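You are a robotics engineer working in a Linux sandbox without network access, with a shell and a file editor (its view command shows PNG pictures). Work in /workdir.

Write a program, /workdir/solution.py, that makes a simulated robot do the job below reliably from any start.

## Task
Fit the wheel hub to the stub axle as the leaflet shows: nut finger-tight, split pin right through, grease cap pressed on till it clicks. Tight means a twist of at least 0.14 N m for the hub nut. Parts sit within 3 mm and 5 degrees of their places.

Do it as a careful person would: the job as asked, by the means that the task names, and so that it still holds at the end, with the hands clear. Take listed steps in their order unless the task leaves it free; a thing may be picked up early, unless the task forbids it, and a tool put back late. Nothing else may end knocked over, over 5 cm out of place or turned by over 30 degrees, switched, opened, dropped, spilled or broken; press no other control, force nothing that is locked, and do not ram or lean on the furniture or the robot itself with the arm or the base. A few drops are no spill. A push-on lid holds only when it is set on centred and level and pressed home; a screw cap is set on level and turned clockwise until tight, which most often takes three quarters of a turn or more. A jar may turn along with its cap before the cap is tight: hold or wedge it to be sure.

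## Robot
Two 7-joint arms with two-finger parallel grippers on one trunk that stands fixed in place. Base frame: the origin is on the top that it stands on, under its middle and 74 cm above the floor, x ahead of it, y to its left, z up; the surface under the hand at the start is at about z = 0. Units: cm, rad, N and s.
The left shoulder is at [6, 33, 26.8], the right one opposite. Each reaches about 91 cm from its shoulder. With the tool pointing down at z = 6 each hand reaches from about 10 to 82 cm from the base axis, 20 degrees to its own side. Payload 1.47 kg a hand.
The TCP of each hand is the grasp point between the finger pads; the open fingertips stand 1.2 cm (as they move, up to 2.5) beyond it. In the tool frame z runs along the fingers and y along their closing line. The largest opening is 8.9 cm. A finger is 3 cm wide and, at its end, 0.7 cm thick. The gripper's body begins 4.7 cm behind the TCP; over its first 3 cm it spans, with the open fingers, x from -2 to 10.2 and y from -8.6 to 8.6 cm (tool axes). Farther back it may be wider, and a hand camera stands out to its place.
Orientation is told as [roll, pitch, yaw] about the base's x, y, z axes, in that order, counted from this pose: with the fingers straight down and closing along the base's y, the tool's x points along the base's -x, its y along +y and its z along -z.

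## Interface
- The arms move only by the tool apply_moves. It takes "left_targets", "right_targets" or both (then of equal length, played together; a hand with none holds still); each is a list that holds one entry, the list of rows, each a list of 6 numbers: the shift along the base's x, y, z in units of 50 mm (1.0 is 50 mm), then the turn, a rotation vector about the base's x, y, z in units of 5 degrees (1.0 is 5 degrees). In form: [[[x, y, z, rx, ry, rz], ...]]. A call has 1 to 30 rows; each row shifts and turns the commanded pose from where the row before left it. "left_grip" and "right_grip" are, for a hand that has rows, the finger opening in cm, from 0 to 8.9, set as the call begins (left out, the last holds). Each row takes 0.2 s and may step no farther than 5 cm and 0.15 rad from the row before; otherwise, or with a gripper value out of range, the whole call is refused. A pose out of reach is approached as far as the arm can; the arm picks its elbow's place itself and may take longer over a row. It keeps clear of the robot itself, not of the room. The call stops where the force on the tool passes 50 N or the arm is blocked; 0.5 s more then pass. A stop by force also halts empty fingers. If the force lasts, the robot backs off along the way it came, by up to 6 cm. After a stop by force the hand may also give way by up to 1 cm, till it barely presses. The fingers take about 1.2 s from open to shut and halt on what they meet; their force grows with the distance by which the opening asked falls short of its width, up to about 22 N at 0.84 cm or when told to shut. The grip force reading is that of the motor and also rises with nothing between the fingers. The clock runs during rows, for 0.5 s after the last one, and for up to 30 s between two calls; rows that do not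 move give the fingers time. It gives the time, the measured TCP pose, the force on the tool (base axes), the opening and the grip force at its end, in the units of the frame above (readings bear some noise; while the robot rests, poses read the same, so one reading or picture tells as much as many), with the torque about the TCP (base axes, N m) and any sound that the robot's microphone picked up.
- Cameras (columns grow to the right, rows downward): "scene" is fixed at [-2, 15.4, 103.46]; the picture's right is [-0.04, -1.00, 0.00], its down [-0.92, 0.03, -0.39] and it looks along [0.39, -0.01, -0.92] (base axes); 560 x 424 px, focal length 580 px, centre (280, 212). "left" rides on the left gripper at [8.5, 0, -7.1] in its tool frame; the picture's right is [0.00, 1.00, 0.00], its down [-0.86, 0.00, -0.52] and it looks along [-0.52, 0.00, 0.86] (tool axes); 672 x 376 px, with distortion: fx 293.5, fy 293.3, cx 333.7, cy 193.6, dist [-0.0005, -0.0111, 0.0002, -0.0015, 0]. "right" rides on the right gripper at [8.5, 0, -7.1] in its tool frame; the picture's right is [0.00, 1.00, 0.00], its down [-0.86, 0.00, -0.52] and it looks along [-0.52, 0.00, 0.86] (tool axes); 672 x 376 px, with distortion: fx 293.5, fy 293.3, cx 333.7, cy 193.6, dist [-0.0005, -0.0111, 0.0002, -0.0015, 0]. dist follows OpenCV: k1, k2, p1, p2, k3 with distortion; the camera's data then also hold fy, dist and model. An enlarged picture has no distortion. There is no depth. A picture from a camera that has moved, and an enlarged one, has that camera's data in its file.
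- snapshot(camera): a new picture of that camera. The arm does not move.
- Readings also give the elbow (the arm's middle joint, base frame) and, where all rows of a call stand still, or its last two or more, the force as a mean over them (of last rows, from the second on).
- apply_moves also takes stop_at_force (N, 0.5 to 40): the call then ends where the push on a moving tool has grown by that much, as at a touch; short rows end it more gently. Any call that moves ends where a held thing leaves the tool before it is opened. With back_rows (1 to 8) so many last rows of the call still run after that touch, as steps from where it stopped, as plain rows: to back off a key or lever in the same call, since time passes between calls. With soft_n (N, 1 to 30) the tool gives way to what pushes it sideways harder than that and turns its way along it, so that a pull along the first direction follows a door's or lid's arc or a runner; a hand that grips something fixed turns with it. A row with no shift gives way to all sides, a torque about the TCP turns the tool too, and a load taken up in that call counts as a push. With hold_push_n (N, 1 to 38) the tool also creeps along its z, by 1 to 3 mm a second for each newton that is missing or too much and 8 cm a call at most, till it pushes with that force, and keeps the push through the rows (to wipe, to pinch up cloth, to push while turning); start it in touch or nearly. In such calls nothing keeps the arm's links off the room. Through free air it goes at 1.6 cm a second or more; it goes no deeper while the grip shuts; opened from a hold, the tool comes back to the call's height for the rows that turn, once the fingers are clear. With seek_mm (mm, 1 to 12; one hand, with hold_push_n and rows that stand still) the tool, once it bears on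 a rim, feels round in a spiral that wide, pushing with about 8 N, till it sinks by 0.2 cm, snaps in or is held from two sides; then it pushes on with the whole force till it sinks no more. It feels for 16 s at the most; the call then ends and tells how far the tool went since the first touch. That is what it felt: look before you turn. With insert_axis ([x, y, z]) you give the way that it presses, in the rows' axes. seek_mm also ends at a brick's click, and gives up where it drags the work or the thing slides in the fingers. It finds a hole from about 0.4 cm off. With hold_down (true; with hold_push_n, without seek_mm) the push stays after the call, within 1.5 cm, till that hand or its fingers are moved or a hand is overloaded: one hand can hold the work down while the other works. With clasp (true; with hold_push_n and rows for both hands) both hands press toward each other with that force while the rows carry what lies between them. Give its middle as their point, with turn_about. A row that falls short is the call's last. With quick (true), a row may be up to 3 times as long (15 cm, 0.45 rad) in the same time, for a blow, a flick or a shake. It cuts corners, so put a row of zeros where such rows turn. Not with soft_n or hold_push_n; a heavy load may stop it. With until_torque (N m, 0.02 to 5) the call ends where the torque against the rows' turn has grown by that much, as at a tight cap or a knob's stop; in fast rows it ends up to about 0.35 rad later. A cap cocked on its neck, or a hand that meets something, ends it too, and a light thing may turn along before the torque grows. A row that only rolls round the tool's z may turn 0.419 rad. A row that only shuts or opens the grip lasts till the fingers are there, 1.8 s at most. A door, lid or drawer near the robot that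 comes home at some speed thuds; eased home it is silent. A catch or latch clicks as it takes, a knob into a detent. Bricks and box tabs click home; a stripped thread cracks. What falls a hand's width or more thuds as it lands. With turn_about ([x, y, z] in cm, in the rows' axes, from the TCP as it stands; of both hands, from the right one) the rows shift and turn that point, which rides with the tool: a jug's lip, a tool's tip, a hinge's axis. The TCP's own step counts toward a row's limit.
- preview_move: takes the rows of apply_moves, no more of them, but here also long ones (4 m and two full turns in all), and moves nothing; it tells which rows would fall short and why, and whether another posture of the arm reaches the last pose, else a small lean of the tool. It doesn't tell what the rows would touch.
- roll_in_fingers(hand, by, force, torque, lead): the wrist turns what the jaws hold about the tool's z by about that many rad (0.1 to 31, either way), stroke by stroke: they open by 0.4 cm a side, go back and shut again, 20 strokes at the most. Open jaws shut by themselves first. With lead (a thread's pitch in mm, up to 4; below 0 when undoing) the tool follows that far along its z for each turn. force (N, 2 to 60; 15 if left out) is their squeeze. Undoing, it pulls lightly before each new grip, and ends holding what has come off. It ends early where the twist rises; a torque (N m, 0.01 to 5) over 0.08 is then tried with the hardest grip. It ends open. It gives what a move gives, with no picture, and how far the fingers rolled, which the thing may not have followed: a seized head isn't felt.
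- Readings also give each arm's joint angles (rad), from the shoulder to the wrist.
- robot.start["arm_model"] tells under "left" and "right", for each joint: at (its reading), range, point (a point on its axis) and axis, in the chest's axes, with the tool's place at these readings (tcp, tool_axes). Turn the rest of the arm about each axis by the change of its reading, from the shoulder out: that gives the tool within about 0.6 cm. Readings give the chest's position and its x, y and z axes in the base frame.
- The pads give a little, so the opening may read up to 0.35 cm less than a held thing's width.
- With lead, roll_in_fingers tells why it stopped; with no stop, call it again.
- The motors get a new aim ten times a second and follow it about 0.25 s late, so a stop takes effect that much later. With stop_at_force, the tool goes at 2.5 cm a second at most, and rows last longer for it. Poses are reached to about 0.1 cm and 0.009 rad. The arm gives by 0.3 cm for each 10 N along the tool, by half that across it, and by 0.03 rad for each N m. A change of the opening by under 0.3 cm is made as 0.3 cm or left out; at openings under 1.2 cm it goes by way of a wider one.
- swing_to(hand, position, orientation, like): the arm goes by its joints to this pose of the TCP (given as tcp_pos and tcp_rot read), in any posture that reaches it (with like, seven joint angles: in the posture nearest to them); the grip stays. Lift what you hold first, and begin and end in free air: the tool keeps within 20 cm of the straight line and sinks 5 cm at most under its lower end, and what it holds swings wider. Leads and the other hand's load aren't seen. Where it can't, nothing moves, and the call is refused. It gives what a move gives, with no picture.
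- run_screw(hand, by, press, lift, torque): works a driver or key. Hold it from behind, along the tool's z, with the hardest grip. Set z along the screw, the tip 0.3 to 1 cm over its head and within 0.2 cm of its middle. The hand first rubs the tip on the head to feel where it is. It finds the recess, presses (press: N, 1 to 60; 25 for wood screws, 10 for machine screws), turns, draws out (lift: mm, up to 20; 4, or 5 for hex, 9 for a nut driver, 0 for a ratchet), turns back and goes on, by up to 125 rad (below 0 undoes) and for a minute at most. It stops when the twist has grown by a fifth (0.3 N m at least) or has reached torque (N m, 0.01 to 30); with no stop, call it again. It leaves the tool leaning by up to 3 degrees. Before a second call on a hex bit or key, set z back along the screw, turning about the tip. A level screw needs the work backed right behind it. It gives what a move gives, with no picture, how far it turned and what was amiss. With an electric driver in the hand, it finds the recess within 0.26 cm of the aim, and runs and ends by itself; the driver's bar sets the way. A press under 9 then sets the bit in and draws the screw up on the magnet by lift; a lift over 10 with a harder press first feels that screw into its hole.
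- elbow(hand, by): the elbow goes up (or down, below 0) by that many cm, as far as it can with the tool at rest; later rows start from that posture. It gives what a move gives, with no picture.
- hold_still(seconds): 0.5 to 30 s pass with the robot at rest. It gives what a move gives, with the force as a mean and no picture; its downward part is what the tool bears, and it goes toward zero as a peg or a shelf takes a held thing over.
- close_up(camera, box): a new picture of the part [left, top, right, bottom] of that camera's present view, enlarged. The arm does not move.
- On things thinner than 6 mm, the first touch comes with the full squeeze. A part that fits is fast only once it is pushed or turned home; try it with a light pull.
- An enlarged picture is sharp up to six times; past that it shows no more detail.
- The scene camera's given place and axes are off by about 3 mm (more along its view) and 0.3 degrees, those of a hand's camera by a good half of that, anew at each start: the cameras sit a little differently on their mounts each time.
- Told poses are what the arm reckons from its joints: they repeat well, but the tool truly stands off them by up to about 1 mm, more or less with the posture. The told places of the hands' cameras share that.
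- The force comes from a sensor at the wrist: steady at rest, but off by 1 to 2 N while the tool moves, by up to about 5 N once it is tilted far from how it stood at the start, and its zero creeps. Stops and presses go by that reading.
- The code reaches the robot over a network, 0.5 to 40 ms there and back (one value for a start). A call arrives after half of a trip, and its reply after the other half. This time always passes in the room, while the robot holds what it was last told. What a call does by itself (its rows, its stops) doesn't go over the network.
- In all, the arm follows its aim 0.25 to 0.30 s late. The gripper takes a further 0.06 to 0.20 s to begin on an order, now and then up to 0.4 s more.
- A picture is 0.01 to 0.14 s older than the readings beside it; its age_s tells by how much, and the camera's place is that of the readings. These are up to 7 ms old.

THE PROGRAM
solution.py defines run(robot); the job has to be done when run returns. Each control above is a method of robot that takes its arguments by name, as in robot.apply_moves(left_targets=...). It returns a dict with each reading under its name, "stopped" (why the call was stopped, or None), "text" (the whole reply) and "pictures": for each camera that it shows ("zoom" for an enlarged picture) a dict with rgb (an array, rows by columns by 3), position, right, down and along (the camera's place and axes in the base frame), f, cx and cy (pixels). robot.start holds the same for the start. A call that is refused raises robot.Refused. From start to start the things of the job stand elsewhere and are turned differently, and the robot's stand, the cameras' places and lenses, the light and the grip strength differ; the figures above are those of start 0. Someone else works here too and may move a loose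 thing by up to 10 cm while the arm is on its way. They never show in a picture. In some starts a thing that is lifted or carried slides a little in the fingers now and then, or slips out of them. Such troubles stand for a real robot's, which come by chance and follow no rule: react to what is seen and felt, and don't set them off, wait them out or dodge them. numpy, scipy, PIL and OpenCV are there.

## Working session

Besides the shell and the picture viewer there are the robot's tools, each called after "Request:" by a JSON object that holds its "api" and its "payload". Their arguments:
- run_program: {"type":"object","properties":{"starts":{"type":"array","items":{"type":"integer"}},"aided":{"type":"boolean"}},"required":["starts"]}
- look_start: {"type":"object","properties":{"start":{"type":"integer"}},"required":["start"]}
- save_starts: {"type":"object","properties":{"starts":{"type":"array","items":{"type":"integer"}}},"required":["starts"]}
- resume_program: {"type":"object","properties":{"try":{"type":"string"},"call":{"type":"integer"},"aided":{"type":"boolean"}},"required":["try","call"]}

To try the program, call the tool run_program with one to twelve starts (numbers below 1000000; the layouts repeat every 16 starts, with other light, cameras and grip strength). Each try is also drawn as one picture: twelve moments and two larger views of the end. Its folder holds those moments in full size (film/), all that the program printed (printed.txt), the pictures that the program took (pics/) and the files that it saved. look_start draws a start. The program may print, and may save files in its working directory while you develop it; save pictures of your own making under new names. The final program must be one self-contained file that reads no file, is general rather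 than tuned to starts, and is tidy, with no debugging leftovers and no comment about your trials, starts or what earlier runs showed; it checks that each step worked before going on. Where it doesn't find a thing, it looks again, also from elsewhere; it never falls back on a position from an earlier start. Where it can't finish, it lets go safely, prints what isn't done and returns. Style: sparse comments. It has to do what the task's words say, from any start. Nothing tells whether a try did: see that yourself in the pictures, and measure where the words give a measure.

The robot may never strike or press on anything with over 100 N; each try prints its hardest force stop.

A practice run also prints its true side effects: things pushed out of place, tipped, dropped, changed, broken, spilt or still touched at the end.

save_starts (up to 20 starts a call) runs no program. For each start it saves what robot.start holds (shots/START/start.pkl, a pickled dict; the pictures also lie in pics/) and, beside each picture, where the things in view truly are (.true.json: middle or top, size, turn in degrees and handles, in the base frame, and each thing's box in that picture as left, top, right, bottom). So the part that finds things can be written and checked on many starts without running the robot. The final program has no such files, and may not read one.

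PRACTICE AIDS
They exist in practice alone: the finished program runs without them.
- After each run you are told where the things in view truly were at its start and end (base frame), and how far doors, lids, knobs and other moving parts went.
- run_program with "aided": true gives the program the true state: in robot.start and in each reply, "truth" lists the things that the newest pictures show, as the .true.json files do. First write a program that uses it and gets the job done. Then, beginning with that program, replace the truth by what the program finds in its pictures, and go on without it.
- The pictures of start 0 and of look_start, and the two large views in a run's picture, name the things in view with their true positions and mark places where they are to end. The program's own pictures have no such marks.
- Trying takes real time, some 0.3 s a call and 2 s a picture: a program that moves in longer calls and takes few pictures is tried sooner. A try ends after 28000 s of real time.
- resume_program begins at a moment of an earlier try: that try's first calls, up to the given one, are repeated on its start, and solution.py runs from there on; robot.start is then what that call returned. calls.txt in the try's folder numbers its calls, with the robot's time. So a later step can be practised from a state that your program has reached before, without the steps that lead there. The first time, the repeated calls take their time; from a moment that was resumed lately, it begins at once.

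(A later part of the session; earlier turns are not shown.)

View /workdir/tmp/m.png

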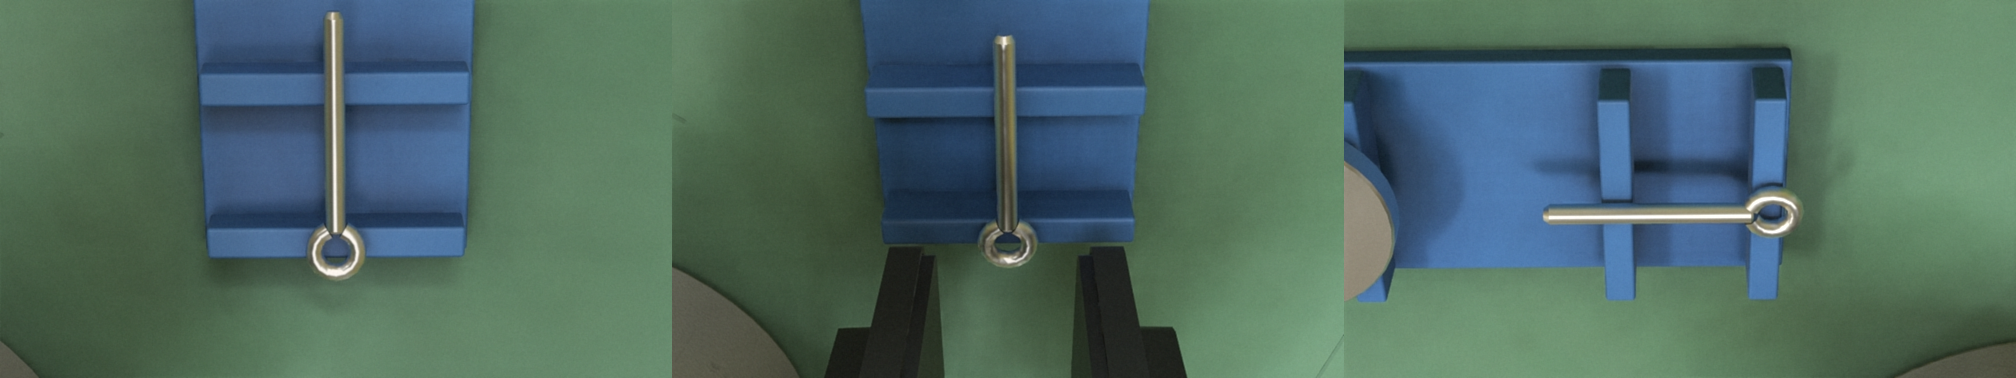

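```bash
cd /workdir && wc -l src/*.py && cat src/a_geom.py src/b_view.py src/c_parts.py
```

```text
   80 src/a_geom.py
  222 src/b_view.py
  181 src/c_parts.py
  114 src/d_find.py
   96 src/e_room.py
  222 src/f_arm.py
  199 src/g_bench.py
  311 src/h_job.py
  225 src/i_job.py
 1650 total
"""Fits a wheel hub to a stub axle. Units: cm, rad, N."""
from dataclasses import dataclass
from itertools import product

import cv2
import numpy as np
from scipy import ndimage
from scipy.optimize import least_squares
from scipy.spatial.transform import Rotation

PI = np.pi
UP = np.array([0.0, 0.0, 1.0])
TOOL_DOWN = np.diag([-1.0, 1.0, -1.0])


class Trouble(Exception):
    """A step did not work."""


class Dropped(Trouble):
    """A part has left the hand."""


class Lost(Trouble):
    """A part is nowhere to be seen."""


# ---------------------------------------------------------------- geometry

def wrap(angle, period=2 * PI):
    return (angle + period / 2) % period - period / 2


def heading(angle):
    return np.array([np.cos(angle), np.sin(angle), 0.0])


def bearing(vector):
    return float(np.arctan2(vector[1], vector[0]))


def flat(vector):
    return float(np.hypot(vector[0], vector[1]))


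def unit(vector):
    return vector / (np.linalg.norm(vector) + 1e-9)


def angle_about(axis, start, end):
    return float(np.arctan2(axis @ np.cross(start, end), start @ end))


def at_height(point, z):
    return np.array([point[0], point[1], z], float)


def turned(vector):
    return Rotation.from_rotvec(vector).as_matrix()


def turn_between(start, end):
    return Rotation.from_matrix(end @ start.T).as_rotvec()


def tool_axes(yaw, lean=0.0):
    """Fingers down, the camera looking along yaw; a lean above 0 lowers the camera's side."""
    return turned(UP * yaw) @ turned([0.0, -lean, 0.0]) @ TOOL_DOWN


def yaw_and_lean(axes):
    yaw = bearing(axes[:, 1]) - PI / 2
    return yaw, float(np.arctan2(axes[:, 2] @ heading(yaw), -axes[2, 2]))


def tip_reach(opening):
    """How far the fingertips stand beyond the TCP."""
    return np.sqrt(5.5 ** 2 - (opening / 2 - 0.9) ** 2) - 2.98


# ---------------------------------------------------------------- pictures

BENCH_TINT = np.array([0.30, 0.22])


def camera_pose(picture):
    axes = np.array([picture["right"], picture["down"], picture["along"]], float).T
    return np.array(picture["position"], float), Rotation.from_matrix(axes).as_matrix()


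def tints(rgb):
    """Green over red and green over blue, as logarithms: these hardly change with the light."""
    logs = np.log(cv2.GaussianBlur(rgb.astype(np.float32), (0, 0), 1.0) + 4)
    return logs[..., 1:2] - logs[..., ::2]


def bench_tint(rgb):
    """The tint of the bench's green top as this camera shows it."""
    seen, tint = tints(rgb).reshape(-1, 2), BENCH_TINT
    for within in (0.18, 0.12, 0.08):
        near = seen[np.linalg.norm(seen - tint, axis=1) < within]
        if len(near) > 2000:
            tint = np.median(near, 0)
    return tint


class View:
    """A picture with its camera; offset is the known error of the camera's mount."""

    def __init__(self, picture, pose=None, offset=np.zeros(6), bench=BENCH_TINT):
        self.rgb = np.ascontiguousarray(picture["rgb"])
        self.sort_colours(bench)
        self.told_place, self.told_axes = pose or camera_pose(picture)
        self.focal = np.array([picture["f"], picture.get("fy", picture["f"])], float)
        self.middle = np.array([picture["cx"], picture["cy"]], float) - 0.5
        self.dist = picture.get("dist", np.zeros(5))
        self.size = np.array(self.rgb.shape[1::-1])
        self.smoothed = {}
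        self.correct(offset)

    def sort_colours(self, bench):
        """Marks the bare bench and the blue parts rest."""
        self.tint = tints(self.rgb) - bench + BENCH_TINT
        green = np.linalg.norm(self.tint - BENCH_TINT, axis=-1) < 0.13
        self.light = self.rgb[..., 1] / (np.median(self.rgb[green, 1]) if green.sum() > 100 else 140)
        self.bare = green & (self.light > 0.45)
        self.blue = (self.tint[..., 0] > 0.25) & (self.tint[..., 1] < -0.22)

    def correct(self, offset):
        self.place = self.told_place + self.told_axes @ offset[:3]
        self.axes = self.told_axes @ turned(offset[3:])

    def project(self, points):
        local = (np.asarray(points, float) - self.place) @ self.axes
        depth = np.maximum(local[..., 2], 1e-3)
        x, y = local[..., 0] / depth, local[..., 1] / depth
        if np.any(self.dist):
            k1, k2, p1, p2 = self.dist[:4]
            r2 = np.minimum(x * x + y * y, 3.0)
            gain = 1 + k1 * r2 + k2 * r2 * r2
            x, y = (x * gain + 2 * p1 * x * y + p2 * (r2 + 2 * x * x),
                    y * gain + 2 * p2 * x * y + p1 * (r2 + 2 * y * y))
        return np.stack([x, y], -1) * self.focal + self.middle

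    def rays(self, pixels):
        xy = (np.asarray(pixels, float) - self.middle) / self.focal
        return np.concatenate([xy, np.ones_like(xy[..., :1])], -1) @ self.axes.T

    def onto(self, pixels, z):
        rays = self.rays(pixels)
        return self.place + rays * (z - self.place[2]) / rays[..., 2:]

    def holds(self, pixels, margin=1):
        return ((pixels >= margin) & (pixels <= self.size - 1 - margin)).all(-1)

    def scale(self, point):
        """Pixels to a cm at that point."""
        return self.focal[0] / ((np.asarray(point) - self.place) @ self.axes[:, 2])

    def prospect(self, point):
        """How well the point shows: large near the camera, 0 at the picture's border."""
        pixel = self.project(point)
        return self.scale(point) * np.clip(min(pixel.min(), (self.size - pixel).min()) / 40, 0, 1)

    def sample(self, pixels, blur=0.8):
        """Colours at the pixels, on a scale that weighs dark and bright edges alike."""
        blur = round(blur, 1)
        if blur not in self.smoothed:
            self.smoothed[blur] = cv2.GaussianBlur(np.sqrt(self.rgb.astype(np.float32) + 8), (0, 0), blur)
        return read_off(self.smoothed[blur], pixels)

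    def lookup(self, image, points):
        """The image's values where the points show; 0 outside the picture."""
        pixels = self.project(points)
        return read_off(image.astype(np.float32), pixels) * self.holds(pixels)


def read_off(image, pixels):
    grid = np.clip(pixels, -1e4, 1e4).reshape(-1, pixels.shape[-2], 2).astype(np.float32)
    values = [cv2.remap(image, grid[first:first + 30000], None, cv2.INTER_LINEAR, borderMode=cv2.BORDER_REPLICATE)
              for first in range(0, len(grid), 30000)]
    return np.concatenate(values).reshape(pixels.shape[:-1] + image.shape[2:])


@dataclass
class Outline:
    """Points on a thing's edges in its own frame, each with the edge's direction."""
    points: np.ndarray
    tangents: np.ndarray

    def placed(self, view, origin, axes=np.eye(3)):
        """Where the points show in the picture, and the edges' normals there."""
        points = origin + self.points @ axes.T
        pixels = view.project(points)
        along = view.project(points + 0.01 * self.tangents @ axes.T) - pixels
        along /= np.linalg.norm(along, axis=-1, keepdims=True) + 1e-9
        return pixels, along[..., ::-1] * [1, -1]

    def pick(self, keep):
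        return Outline(self.points[keep], self.tangents[keep])

    def __add__(self, other):
        return Outline(np.vstack([self.points, other.points]), np.vstack([self.tangents, other.tangents]))


def circles(rims, facing=0.0, count=None):
    """rims: (radius, height, side); side 1 or -1 keeps the arc towards or away from the facing."""
    points, tangents = [], []
    for radius, z, side in rims:
        angles = np.linspace(0, 2 * PI, count or int(np.clip(45 * radius, 16, 72)), endpoint=False)
        angles = angles[side * np.cos(angles) >= 0.25 * abs(side)] + facing
        points.append(np.c_[radius * np.cos(angles), radius * np.sin(angles), np.full(len(angles), z)])
        tangents.append(np.c_[-np.sin(angles), np.cos(angles), np.zeros(len(angles))])
    return Outline(np.vstack(points), np.vstack(tangents))


def segments(ends, step=0.1):
    points, tangents = [], []
    for a, b in np.asarray(ends, float):
        length = np.linalg.norm(b - a)
        share = np.linspace(0, 1, max(2, int(length / step) + 1))[:, None]
        points.append(a + share * (b - a))
        tangents.append(np.tile((b - a) / length, (len(share), 1)))
    return Outline(np.vstack(points), np.vstack(tangents))


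def contrast(view, pixels, normals, width):
    """How much like an edge each point looks, from 0 to 1; width is in pixels."""
    step = view.sample(pixels + normals * width, width * 0.6) - view.sample(pixels - normals * width, width * 0.6)
    strength = np.linalg.norm(step, axis=-1) * view.holds(pixels)
    return strength / (strength + 1.2)


def search(view, outline, origins, width, axes=np.eye(3)):
    """The mean contrast along the outline for each of the origins."""
    origins = np.asarray(origins, float)
    normals = outline.placed(view, origins.mean(0), axes)[1]
    pixels = view.project(origins[:, None] + outline.points @ axes.T)
    return contrast(view, pixels, normals, max(0.8, width * view.scale(origins.mean(0)))).mean(1)


def best_pose(views, outline, origins, yaws, width):
    """The score, origin and yaw at which the outline lies best on edges."""
    scores = np.array([sum(search(view, outline, origins, width, turned(UP * yaw)) for view in views) for yaw in yaws])
    row, column = np.unravel_index(scores.argmax(), scores.shape)
    return scores.max() / len(views), origins[column], yaws[row]


def lattice(centre, span, step, first=(1, 0, 0), second=(0, 1, 0)):
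    a, b = np.meshgrid(*(np.arange(-s, s + step / 2, step) for s in np.broadcast_to(span, 2)))
    return centre + np.outer(a, first) + np.outer(b, second)


def edges_near(view, pixels, normals, reach):
    """For each point the edge nearest to it along its normal, and that edge's weight."""
    offsets = np.arange(-np.ceil(2 * reach) - 1.5, np.ceil(2 * reach) + 1.75, 0.5)
    line = pixels[:, None] + normals[:, None] * offsets[:, None]
    beside = normals[:, None, ::-1] * [1.5, -1.5]
    colours = (view.sample(line - beside) + view.sample(line) + view.sample(line + beside)) / 3
    slope = np.linalg.norm(colours[:, 2:] - colours[:, :-2], axis=-1)
    left, middle, right = slope[:, :-2], slope[:, 1:-1], slope[:, 2:]
    offsets = offsets[2:-2]
    worth = ((middle >= left) & (middle > right)) * middle / (middle + 0.5) * np.exp(-0.5 * (offsets / reach) ** 2)
    best = worth.argmax(1)
    left, middle, right = (v[np.arange(len(best)), best] for v in (left, middle, right))
    shift = offsets[best] + 0.25 * (left - right) / np.minimum(left - 2 * middle + right, -1e-6)
    weight = np.clip((middle - 0.07) / 0.3, 0, 1) * (worth.max(1) > 0) * view.holds(pixels, 3)
    return pixels + normals * np.where(weight > 0, shift, 0)[:, None], weight


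def fit(view, outline, pose, spread, reaches=(0.12, 0.06, 0.03, 0.02)):
    """Fits pose(values) -> (origin, axes) to the picture's edges; spread is how far each value may stray from 0.

    Gives the values and the share of the outline that lies on an edge."""
    values = np.zeros(len(spread))
    for reach in reaches:
        scale = view.scale(pose(values)[0])
        reach = max(reach * scale, 1.0)
        pixels, normals = outline.placed(view, *pose(values))
        found, weight = edges_near(view, pixels, normals, reach)

        def misses(v):
            origin, axes = pose(v)
            return ((view.project(origin + outline.points @ axes.T) - found) * normals).sum(1) / (0.5 * reach)

        for _ in range(4):
            miss = misses(values)
            slopes = np.array([(misses(values + d) - miss) / 1e-4 for d in np.eye(len(values)) * 1e-4]).T
            trust = 0.15 * weight / (1 + miss ** 2)
            normal = slopes.T @ (slopes * trust[:, None]) + np.diag(1 / np.square(spread))
            values = values - np.linalg.solve(normal, slopes.T @ (trust * miss) + values / np.square(spread))
    return values, float(np.mean(weight * (np.abs(misses(values)) < 2)))


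def sharpness(view, outline, origin, axes):
    """The share of the outline that lies on edges which run along it."""
    pixels, normals = outline.placed(view, origin, axes)
    close = max(0.04 * view.scale(origin + axes @ outline.points.mean(0)), 1.2)
    found, weight = edges_near(view, pixels, normals, close)
    across = contrast(view, found, normals, 1.2)
    along = contrast(view, found, normals[:, ::-1] * [1, -1], 1.2)
    return float(np.mean(weight * (np.linalg.norm(found - pixels, axis=1) < close) * (across > 2 * along)))


# ---------------------------------------------------------------- the parts

@dataclass(eq=False)
class Kind:
    """A part. Radii and heights are taken from the middle of its foot."""
    name: str
    profile: list                   # outer corners (radius, height)
    rims: list                      # round edges, as circles() takes them
    face: list                      # circles (radius, height) on its upper side
    colour: tuple                   # bounds of that side's two tints and of its brightness
    width: float                    # where the fingers take it
    tips: tuple                     # between which heights the fingertips may lie
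    seat: float                     # height of its foot on the axle
    bore: float = 0.0               # radius inside which fingertips would miss its top
    marks: Outline = None           # edges that show how it is turned
    period: float = 0.0             # turn after which it looks the same
    squeeze: float = 0.0            # opening that is asked for to hold it
    flanks: Outline = None          # straight edges that show from their own side only

    @property
    def radius(self):
        return max(radius for radius, _ in self.profile)

    @property
    def height(self):
        return max(z for _, z in self.profile)

    def outline(self, view, foot, axes=np.eye(3)):
        facing = bearing((view.place - foot) @ axes)
        outline = circles(self.rims, facing)
        if self.flanks:
            outline += self.flanks.pick(np.cross(UP, self.flanks.tangents) @ heading(facing) > 0.3)
        return outline + self.marks if self.marks else outline


def bevelled(inner, outer, z):
    """The edges of a flat ring-shaped face with bevels on both sides."""
    return [(inner, z, 0), (outer, z, 0), (inner - 0.05, z - 0.05, -1), (outer + 0.045, z - 0.045, 1)]


def polygon(corners):
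    return list(zip(corners, np.roll(corners, 1, 0)))


def repeated(outline, count):
    turns = [turned(UP * 2 * PI * k / count) for k in range(count)]
    return Outline(np.vstack([outline.points @ t.T for t in turns]), np.vstack([outline.tangents @ t.T for t in turns]))


STUD_CIRCLE, STUD_TOP = 4.85, 5.3
STUD = circles([(0.5, STUD_TOP, 0)], count=16)
STUDS = repeated(Outline(STUD.points + STUD_CIRCLE * heading(PI / 4), STUD.tangents), 4)
FLATS = repeated(segments([[(-0.58, 1.13, 1.0), (0.58, 1.13, 1.0)]]), 6)
FLANKS = repeated(segments([[(-0.62, 1.2, z), (0.62, 1.2, z)] for z in (0.93, 0.07)]), 6)
POSTS = repeated(segments(polygon([(x, y, 1.7) for x, y in ((-0.19, 0.9), (0.19, 0.9), (0.19, 1.09), (-0.19, 1.09))])), 6)
LEGS = segments([[(0.55, side, 0.15), (3.45, side, 0.15)] for side in (-0.15, 0.15)], 0.08)
STEEL, BLACK = ((-0.15, -0.15, 0.5), (0.12, 0.4, 9)), ((-0.15, -0.2, 0), (0.18, 0.25, 0.85))
BRASS, BROWN = ((-0.3, -0.1, 0.5), (0.1, 1.3, 9)), ((-0.6, 0, 0.2), (-0.15, 0.4, 1.0))
ORANGE = (-1, 0.4, 0.4), (-0.2, 1.5, 9)

SEAL = Kind("grease seal", [(2.8, 0), (2.8, 0.7)], bevelled(2.2, 2.75, 0.7) + [(2.8, 0.03, 1), (2.14, 0.03, -1)],
            [(2.47, 0.7)], BROWN, width=5.6, tips=(0, 0.3), seat=4.2, bore=2.14, squeeze=4.0)
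LARGE = Kind("large bearing", [(2.45, 0), (2.06, 1.5)], bevelled(1.42, 2.02, 1.5) + [(1.67, 1.5, 0)],
             [(1.85, 1.5)], BRASS, width=4.8, tips=(0, 0.3), seat=5.0, bore=1.37)
SPACER = Kind("bearing spacer", [(1.71, 0), (1.71, 2.3)], bevelled(1.43, 1.67, 2.3) + [(1.71, 0.03, 1)],
              [(1.55, 2.3)], BLACK, width=3.4, tips=(0.5, 1.5), seat=6.5, bore=1.38)
HUB = Kind("wheel hub", [(2.9, 0), (5.7, 2.55), (5.7, 3.15), (2.58, 5.4)],
           [(2.06, 5.4, 0), (2.49, 5.4, 0), (2.58, 5.3, 1), (5.68, 3.15, 0)],
           [(2.28, 5.4), (5.4, 3.15)], STEEL, width=5.16, tips=(3.35, 4.0), seat=5.05, bore=2.0,
           marks=STUDS, period=PI / 2)
SMALL = Kind("small bearing", [(1.6, 0), (2.0, 1.4)], bevelled(1.02, 1.94, 1.4) + [(1.56, 1.4, 0)],
             [(1.75, 1.4)], BRASS, width=4.0, tips=(0.45, 1.0), seat=8.8, bore=1.0)
WASHER = Kind("thrust washer", [(1.8, 0), (1.8, 0.5)], bevelled(0.9, 1.75, 0.5),
              [(1.1, 0.5), (1.55, 0.5)], STEEL, width=3.6, tips=(0.07, 0.27), seat=10.2, bore=0.88)
NUT = Kind("hub nut", [(1.39, 0), (1.39, 1.0)], [(0.825, 1.0, 0)],
           [(0.98, 1.0)], STEEL, width=2.4, tips=(0.1, 0.65), seat=11.6, bore=0.85,
           marks=FLATS, period=PI / 3, flanks=FLANKS)
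LOCK = Kind("nut lock", [(1.66, 0), (1.66, 0.87), (1.1, 1.7)], [(0.88, 0.87, 0), (1.59, 0.87, 0), (1.65, 0.03, 1)],
            [(1.38, 0.87)], BRASS, width=3.3, tips=(0.1, 0.55), seat=11.0, bore=1.15, marks=POSTS, period=PI / 3)
PIN = Kind("split pin", [(0.52, 0), (0.52, 0.3)], [(0.5, 0.15, 0), (0.25, 0.15, 0)],
           [(0.38, 0.2)], STEEL, width=1.0, tips=(0, 0.06), seat=12.05, marks=LEGS, period=2 * PI)
RING = Kind("centring ring", [(2.95, 0), (2.95, 1.0)], bevelled(2.68, 2.9, 1.0) + [(2.95, 0.03, 1)],
            [(2.79, 1.0)], ORANGE, width=5.9, tips=(0.1, 0.55), seat=8.15, bore=2.6)
CAP = Kind("grease cap", [(2.8, 0), (2.8, 0.85), (2.4, 3.56), (2.08, 3.9)],
           [(2.08, 3.9, 0), (2.4, 3.56, 1), (2.78, 0.85, 1)],
           [(0.7, 3.9), (1.7, 3.9)], STEEL, width=4.85, tips=(1.5, 2.5), seat=9.8)
ORDER = [SEAL, LARGE, SPACER, HUB, SMALL, WASHER, NUT, LOCK, PIN, RING, CAP]
RIB_TOP, EYE_TO_MIDDLE = 1.3, 1.55


@dataclass
class Thing:
    kind: Kind
    foot: np.ndarray
    yaw: float = 0.0
    quality: float = 0.0
    tilt: tuple = (0.0, 0.0, 0.0)   # as a rotation vector

    @property
    def up(self):
        return turned(self.tilt)[:, 2]

    @property
    def middle(self):
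        return self.foot + EYE_TO_MIDDLE * heading(self.yaw) * (self.kind is PIN)

    @property
    def radius(self):
        return self.kind.radius + EYE_TO_MIDDLE * (self.kind is PIN)


def stands_out(view, kind, feet):
    """For each of the feet, how well the part would cover what is not ground and leave the ground round it."""
    ground = view.bare | view.blue
    profile, sides = np.array(kind.profile), circles([(1, 0, 0)], count=16).points
    away = feet.mean(0) - view.place
    outermost = (profile[:, :1] - profile[:, 1:] * (sides @ away) / away[2]).argmax(0)
    around = sides * (profile[outermost, :1] + 0.3) + profile[outermost, 1:] * UP
    face = circles([(radius, z, 0) for radius, z in kind.face], count=16).points
    return view.lookup(~ground, feet[:, None] + face).mean(1) ** 2 * (0.3 + view.lookup(ground, feet[:, None] + around).mean(1))


def place_rims(view, rims, guess, span):
    """The foot of an upright round thing near the guess."""
    facing = bearing(view.place - guess)
    coarse = circles(rims, facing, 36)
    for reach, step in ((span, 0.12), (0.15, 0.04)):
        origins = lattice(guess, reach, step)
        guess = origins[search(view, coarse, origins, step * 0.6).argmax()]
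    return guess


def settle(view, kind, guess, rise=0.03):
    """Fits the part to the picture, upright and near the guess; rise is how unsure its height is."""
    foot, yaw = place_rims(view, kind.rims, guess, 0.24), 0.0
    if kind.marks:
        yaws = np.arange(0, kind.period, 0.08 / np.linalg.norm(kind.marks.points[:, :2], axis=1).max())
        yaw = best_pose([view], kind.marks, foot[None], yaws, 0.06)[2]
    outline = kind.outline(view, foot, turned(UP * yaw))
    values, _ = fit(view, outline, lambda v: (foot + v[:3], turned(UP * (yaw + v[3]))),
                    [1, 1, rise, 0.2 if kind.marks else 1e-4], (0.08, 0.05, 0.03, 0.02))
    foot, yaw = foot + values[:3], yaw + values[3]
    return Thing(kind, foot, yaw, sharpness(view, outline, foot, turned(UP * yaw)))


def locate(view, kind, feet, rise=0.03):
    """The part where it fits best, with its foot at one of these places."""
    cover = stands_out(view, kind, feet)
    likely = np.argsort(-cover)[:400]
    feet, cover = feet[likely], cover[likely]
    scores = cover * search(view, circles(kind.rims, bearing(view.place - feet[0]), 36), feet, 0.1)
    things = []
    for _ in range(6 if kind is PIN else 2):
        things.append(settle(view, kind, feet[scores.argmax()], rise))
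        scores[np.linalg.norm(feet - feet[scores.argmax()], axis=1) < 0.4] = 0
    for thing in things:
        thing.quality *= min(1.0, stands_out(view, kind, thing.foot[None])[0]) * (1.0 if coloured(view, thing) else 0.5)
    return max(things, key=lambda thing: thing.quality)


def coloured(view, thing):
    face = thing.foot + circles([(radius, z, 0) for radius, z in thing.kind.face], count=16).points
    colour = [np.median(view.lookup(image, face)) for image in (view.tint[..., 0], view.tint[..., 1], view.light)]
    return np.all(np.clip(colour, *thing.kind.colour) == colour)


def on_rest(view, thing):
    return view.lookup(view.blue, thing.middle + circles([(thing.radius + 0.2, 0, 0)], count=24).points).mean() > 0.25


def recognise(view, kind, place, span, rise=0.03):
    """The part as it lies on the bench or on the parts rest, within span of the place."""
    thing = locate(view, kind, lattice(at_height(place, 0), span, 0.2), rise)
    if view.blue.mean() > 0.005:
        thing.quality *= not on_rest(view, thing)
        raised = locate(view, kind, lattice(at_height(place, RIB_TOP), span, 0.2), rise)
        if raised.quality > thing.quality and on_rest(view, raised):
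            return raised
    return thing
```

```bash
cd /workdir && cat src/d_find.py src/e_room.py
```

```text
# ---------------------------------------------------------------- the axle and the leaflet

def rectangle(half_x, half_y, z, corner=0.0):
    x, y = half_x - corner, half_y - corner
    return [[(s * half_x, -y, z), (s * half_x, y, z)] for s in (1, -1)] + \
           [[(-x, s * half_y, z), (x, s * half_y, z)] for s in (1, -1)]


AXLE_TOP, HOLE_HEIGHT = 13.0, 12.37
AXLE_RIMS = [(0.7, AXLE_TOP, 0), (2.03, 5.0, 1)]
DARK_PLATE, BASE_PLATE = rectangle(4.5, 4.9, 4.18, 1.6), rectangle(5.93, 5.93, 0.7, 0.2)
LEAFLET_HALF_WIDTH, LEAFLET_HALF_DEPTH, LEAFLET_HEIGHT = 21.0, 9.65, 26.5


def plate_candidates(views):
    """Places where something dark grey, of the size of the axle's plate, stands on the bench."""
    grid = lattice(np.array([45.0, 0, 0]), (45, 85), 1.0)
    plate, around = circles([(3, 4.2, 0), (4.2, 4.2, 0)], count=12), circles([(10, 0, 0), (13, 0, 0)], count=12)
    score = 0
    for view in views:
        grey = (np.linalg.norm(view.tint - [0, -0.08], axis=-1) < 0.16) & (view.light > 0.25) & (view.light < 1.1)
        score = score + (view.lookup(grey, grid[:, None] + plate.points).mean(1)
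                         * np.minimum(view.lookup(view.bare, grid[:, None] + around.points).mean(1), 0.4))
    for _ in range(4):
        best = grid[score.argmax()]
        if score.max() > 0.08:
            yield best
        score[np.linalg.norm(grid - best, axis=1) < 7] = 0


def fit_axle(view, guess):
    """The axle's foot, the direction of its cross hole, and how well plate and shaft fit."""
    coarse = segments(DARK_PLATE + BASE_PLATE, 0.8)
    _, foot, yaw = best_pose([view], coarse, lattice(guess, 2.5, 0.25), np.arange(0, PI, 0.06), 0.2)
    fits = []
    for start in (yaw, yaw + PI / 2):
        facing = bearing(view.place - foot) - start
        outline = segments(DARK_PLATE, 0.15) + segments(BASE_PLATE, 0.4) + circles(AXLE_RIMS, facing)
        values, _ = fit(view, outline, lambda v: (foot + [v[0], v[1], 0], turned(UP * (start + v[2]))), [1, 1, 0.2],
                        (0.3, 0.15, 0.07, 0.04))
        found, turn = foot + [values[0], values[1], 0], start + values[2]
        fits.append((search(view, outline, [found], 0.07, turned(UP * turn))[0], found, turn))
    quality, foot, yaw = max(fits, key=lambda entry: entry[0])
    return foot, yaw, quality


def axle_in(view, axle):
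    """The axle's foot as this picture has it, which takes out the small error of the arm's present posture."""
    top = circles(AXLE_RIMS[:1])
    shift, _ = fit(view, top, lambda v: (axle + [v[0], v[1], 0], np.eye(3)), [0.1, 0.1], (0.07, 0.04, 0.02))
    found = axle + [shift[0], shift[1], 0]
    return found if sharpness(view, top, found, np.eye(3)) > 0.4 else axle


def on_leaflet(across, up):
    """Points on the leaflet's face in its own frame, whose x points out of its front."""
    across, up = np.broadcast_arrays(across, up)
    return np.stack([LEAFLET_HALF_DEPTH * (1 - up), LEAFLET_HALF_WIDTH * across, LEAFLET_HEIGHT * up], -1).reshape(-1, 3)


def fit_leaflet(views, axle):
    """The leaflet's middle, the way that it faces, and how well it fits."""
    corners = on_leaflet(np.array([-1, 1, 1, -1]), np.array([0, 0, 1, 1]))
    border = segments(polygon(corners), 2.0)
    inside = on_leaflet(np.linspace(-0.92, 0.92, 7)[:, None], np.array([0.06, 0.3, 0.6, 0.93]))
    before = on_leaflet(np.linspace(-0.9, 0.9, 9), 0) + [1.5, 0, 0]
    paper = [np.linalg.norm(view.tint - [-0.03, 0.08], axis=-1) < 0.15 for view in views]
    best = (0, None, None)
    for facing in np.arange(0, 2 * PI, 0.07):
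        axes = turned(UP * facing)
        middles = lattice(axle - 34 * axes[:, 0], (22, 30), 1.5, axes[:, 0], axes[:, 1])
        scores = sum(view.lookup(mask, middles[:, None] + inside @ axes.T).mean(1)
                     * view.lookup(view.bare, middles[:, None] + before @ axes.T).mean(1)
                     for view, mask in zip(views, paper))
        best = max(best, (scores.max(), middles[scores.argmax()], facing), key=lambda entry: entry[0])
    cover, middle, facing = best
    if middle is None:
        return None, None, 0
    for span, step in ((4, 0.6), (0.6, 0.2)):
        edges, middle, facing = best_pose(views, border, lattice(middle, span, step),
                                          facing + np.arange(-5, 6) * step / 25, step)
    return middle, facing, edges * cover / len(views)


def adjust(views, axle, hole, covered_by):
    """From views of the axle: the error of the camera's mount, the axle's foot, and a correction to its turn.

    covered_by holds the rims of the uppermost part on the axle, if there is one."""
    rims = AXLE_RIMS[:1] + covered_by if covered_by else AXLE_RIMS
    feet = [place_rims(view, rims, axle, 0.6 if covered_by else 1.3) for view in views]
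    values = np.r_[np.zeros(6), np.median(feet, 0)[:2], axle[2], 0]
    start, spread = values.copy(), np.array([0.2] * 3 + [0.004] * 3 + [2, 2, 0.002, 0.05])
    for reach in (0.06, 0.03):
        seen = []
        for view, foot in zip(views, feet):
            outline = (circles(AXLE_RIMS[:1]) if covered_by else
                       circles(AXLE_RIMS, bearing(view.place - foot) - hole) + segments(DARK_PLATE, 0.5))
            pixels, normals = outline.placed(view, foot, turned(UP * (hole + values[9])))
            found, weight = edges_near(view, pixels, normals, reach * view.scale(foot + 9 * UP))
            seen.append((view, outline.points, found, normals * weight[:, None] * 10 / view.scale(foot + 9 * UP)))

        def misses(v):
            out = [(v - start) / spread]
            for view, points, found, normals in seen:
                view.correct(v[:6])
                out.append(((view.project(v[6:9] + points @ turned(UP * (hole + v[9])).T) - found) * normals).sum(1))
            return np.concatenate(out)

        values = least_squares(misses, values, loss="soft_l1", f_scale=0.5, x_scale=spread).x
        misses(values)
        feet = [values[6:9]] * len(views)
    return values[:6], values[6:9], values[9]


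# ---------------------------------------------------------------- what is in the way

@dataclass
class Solid:
    """A convex body: all that lies behind its planes."""
    normals: np.ndarray
    offsets: np.ndarray

    def distance(self, points):
        return (points @ self.normals.T - self.offsets).max(-1)

    def hit_by(self, origin, rays, margin, within=np.inf):
        slopes = rays @ self.normals.T
        lengths = (self.offsets + margin - self.normals @ origin) / np.where(slopes == 0, 1e-9, slopes)
        return np.where(slopes < 0, lengths, 0).max(1) < np.where(slopes < 0, within, lengths).min(1)

    def hides(self, origin, points):
        return self.hit_by(origin, points - origin, 0, 0.995)


def upright(centre, reaches, top, bottom=-1.0, yaw=0.0):
    """An upright prism whose sides, evenly turned, lie that far from the centre."""
    sides = np.array([heading(yaw + 2 * PI * k / len(reaches)) for k in range(len(reaches))])
    return Solid(np.vstack([sides, UP, -UP]), np.r_[sides @ centre + reaches, top, -bottom])


def column(centre, radius, top, bottom=-1.0):
    return upright(centre, [radius] * 12, top, bottom)


def solid_of(thing):
    return column(thing.middle, thing.radius, thing.foot[2] + thing.kind.height)


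def leaflet_solid(middle, facing):
    ahead, across = heading(facing), heading(facing + PI / 2)
    slope = np.arctan2(LEAFLET_HALF_DEPTH, LEAFLET_HEIGHT)
    faces = [side * ahead * np.cos(slope) + UP * np.sin(slope) for side in (1, -1)]
    normals = np.array(faces + [across, -across, UP, -UP])
    reaches = [LEAFLET_HALF_DEPTH * np.cos(slope)] * 2 + [LEAFLET_HALF_WIDTH] * 2 + [LEAFLET_HEIGHT, -1.0]
    return Solid(normals, normals @ middle + reaches + 1.2)


CAMERA_MAST = [column(np.zeros(3), 4.5, 6), upright(np.zeros(3), [5.5, 4.5, 11, 4.5], 13), column(np.zeros(3), 2.5, 110)]


def block(xs, ys, zs):
    return np.stack(np.meshgrid(xs, ys, zs), -1).reshape(-1, 3)


HAND_BODY = np.vstack([block(np.linspace(-2.1, 2.1, 4), np.linspace(-5, 5, 9), [-4.6]),
                       block(np.linspace(-3.3, 3.3, 4), np.linspace(-5.2, 5.2, 7), [-8, -11.5, -15]),
                       block([-5.8, 5.5], [-1.7, 0, 1.7], [-8, -12]),
                       block([7.3, 9.2, 11], np.linspace(-3, 3, 5), [-6.5, -9.8]),
                       block([-5, 0, 5], [-5, 0, 5], [-17, -21])])
FINGER_THICKNESS = [(0.0, 0.7), (0.8, 0.7), (1.3, 1.4), (2.6, 1.7), (4.0, 2.0)]


def hand_points(openings):
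    """Points on the hand, in its own frame, with the fingers at each of the openings."""
    points = [HAND_BODY]
    for opening in openings:
        for above, thickness in FINGER_THICKNESS:
            across = opening / 2 + np.linspace(0, thickness, 3)
            points.append(block(np.linspace(-1.5, 1.5, 5), np.r_[across, -across], [tip_reach(opening) - above]))
        root, knuckle = (opening / 2 + 2, tip_reach(opening) - 4), (5.7 + 0.35 * opening, -3.3 - 0.37 * opening)
        points += [block([-0.8, 0.8], [-y, y], [z]) for y, z in np.linspace(root, knuckle, 5)[1:]]
    return np.vstack(points)


def clearance(points, solids):
    return min((solid.distance(points).min() for solid in solids), default=np.inf)


def unexplained(view, solids):
    """Patches on the bench that none of the solids accounts for, each as its middle and its size in cm."""
    odd = ~view.bare[::2, ::2]
    rows, columns = np.nonzero(odd)
    rays = view.rays(2 * np.c_[columns, rows])
    odd[rows, columns] = ~np.any([solid.hit_by(view.place, rays, 0.4) for solid in solids], axis=0)
    labels, count = ndimage.label(ndimage.binary_dilation(odd), np.ones((3, 3)))
    patches = []
    for label in range(1, count + 1):
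        patch = labels == label
        pixels = 2.0 * np.argwhere(patch & odd)[:, ::-1]
        if len(pixels) < 5 or not view.holds(pixels, 3).all():
            continue
        places = view.onto(pixels, 1.0)
        middle = (places.min(0) + places.max(0)) / 2
        size = np.linalg.norm(places - middle, axis=1).max()
        around = view.bare[::2, ::2][ndimage.binary_dilation(patch, iterations=2) & ~patch]
        if 0.5 < size < 16 and view.scale(middle) > 3.5 and around.mean() > 0.25:
            patches.append((middle, size))
    return patches
```

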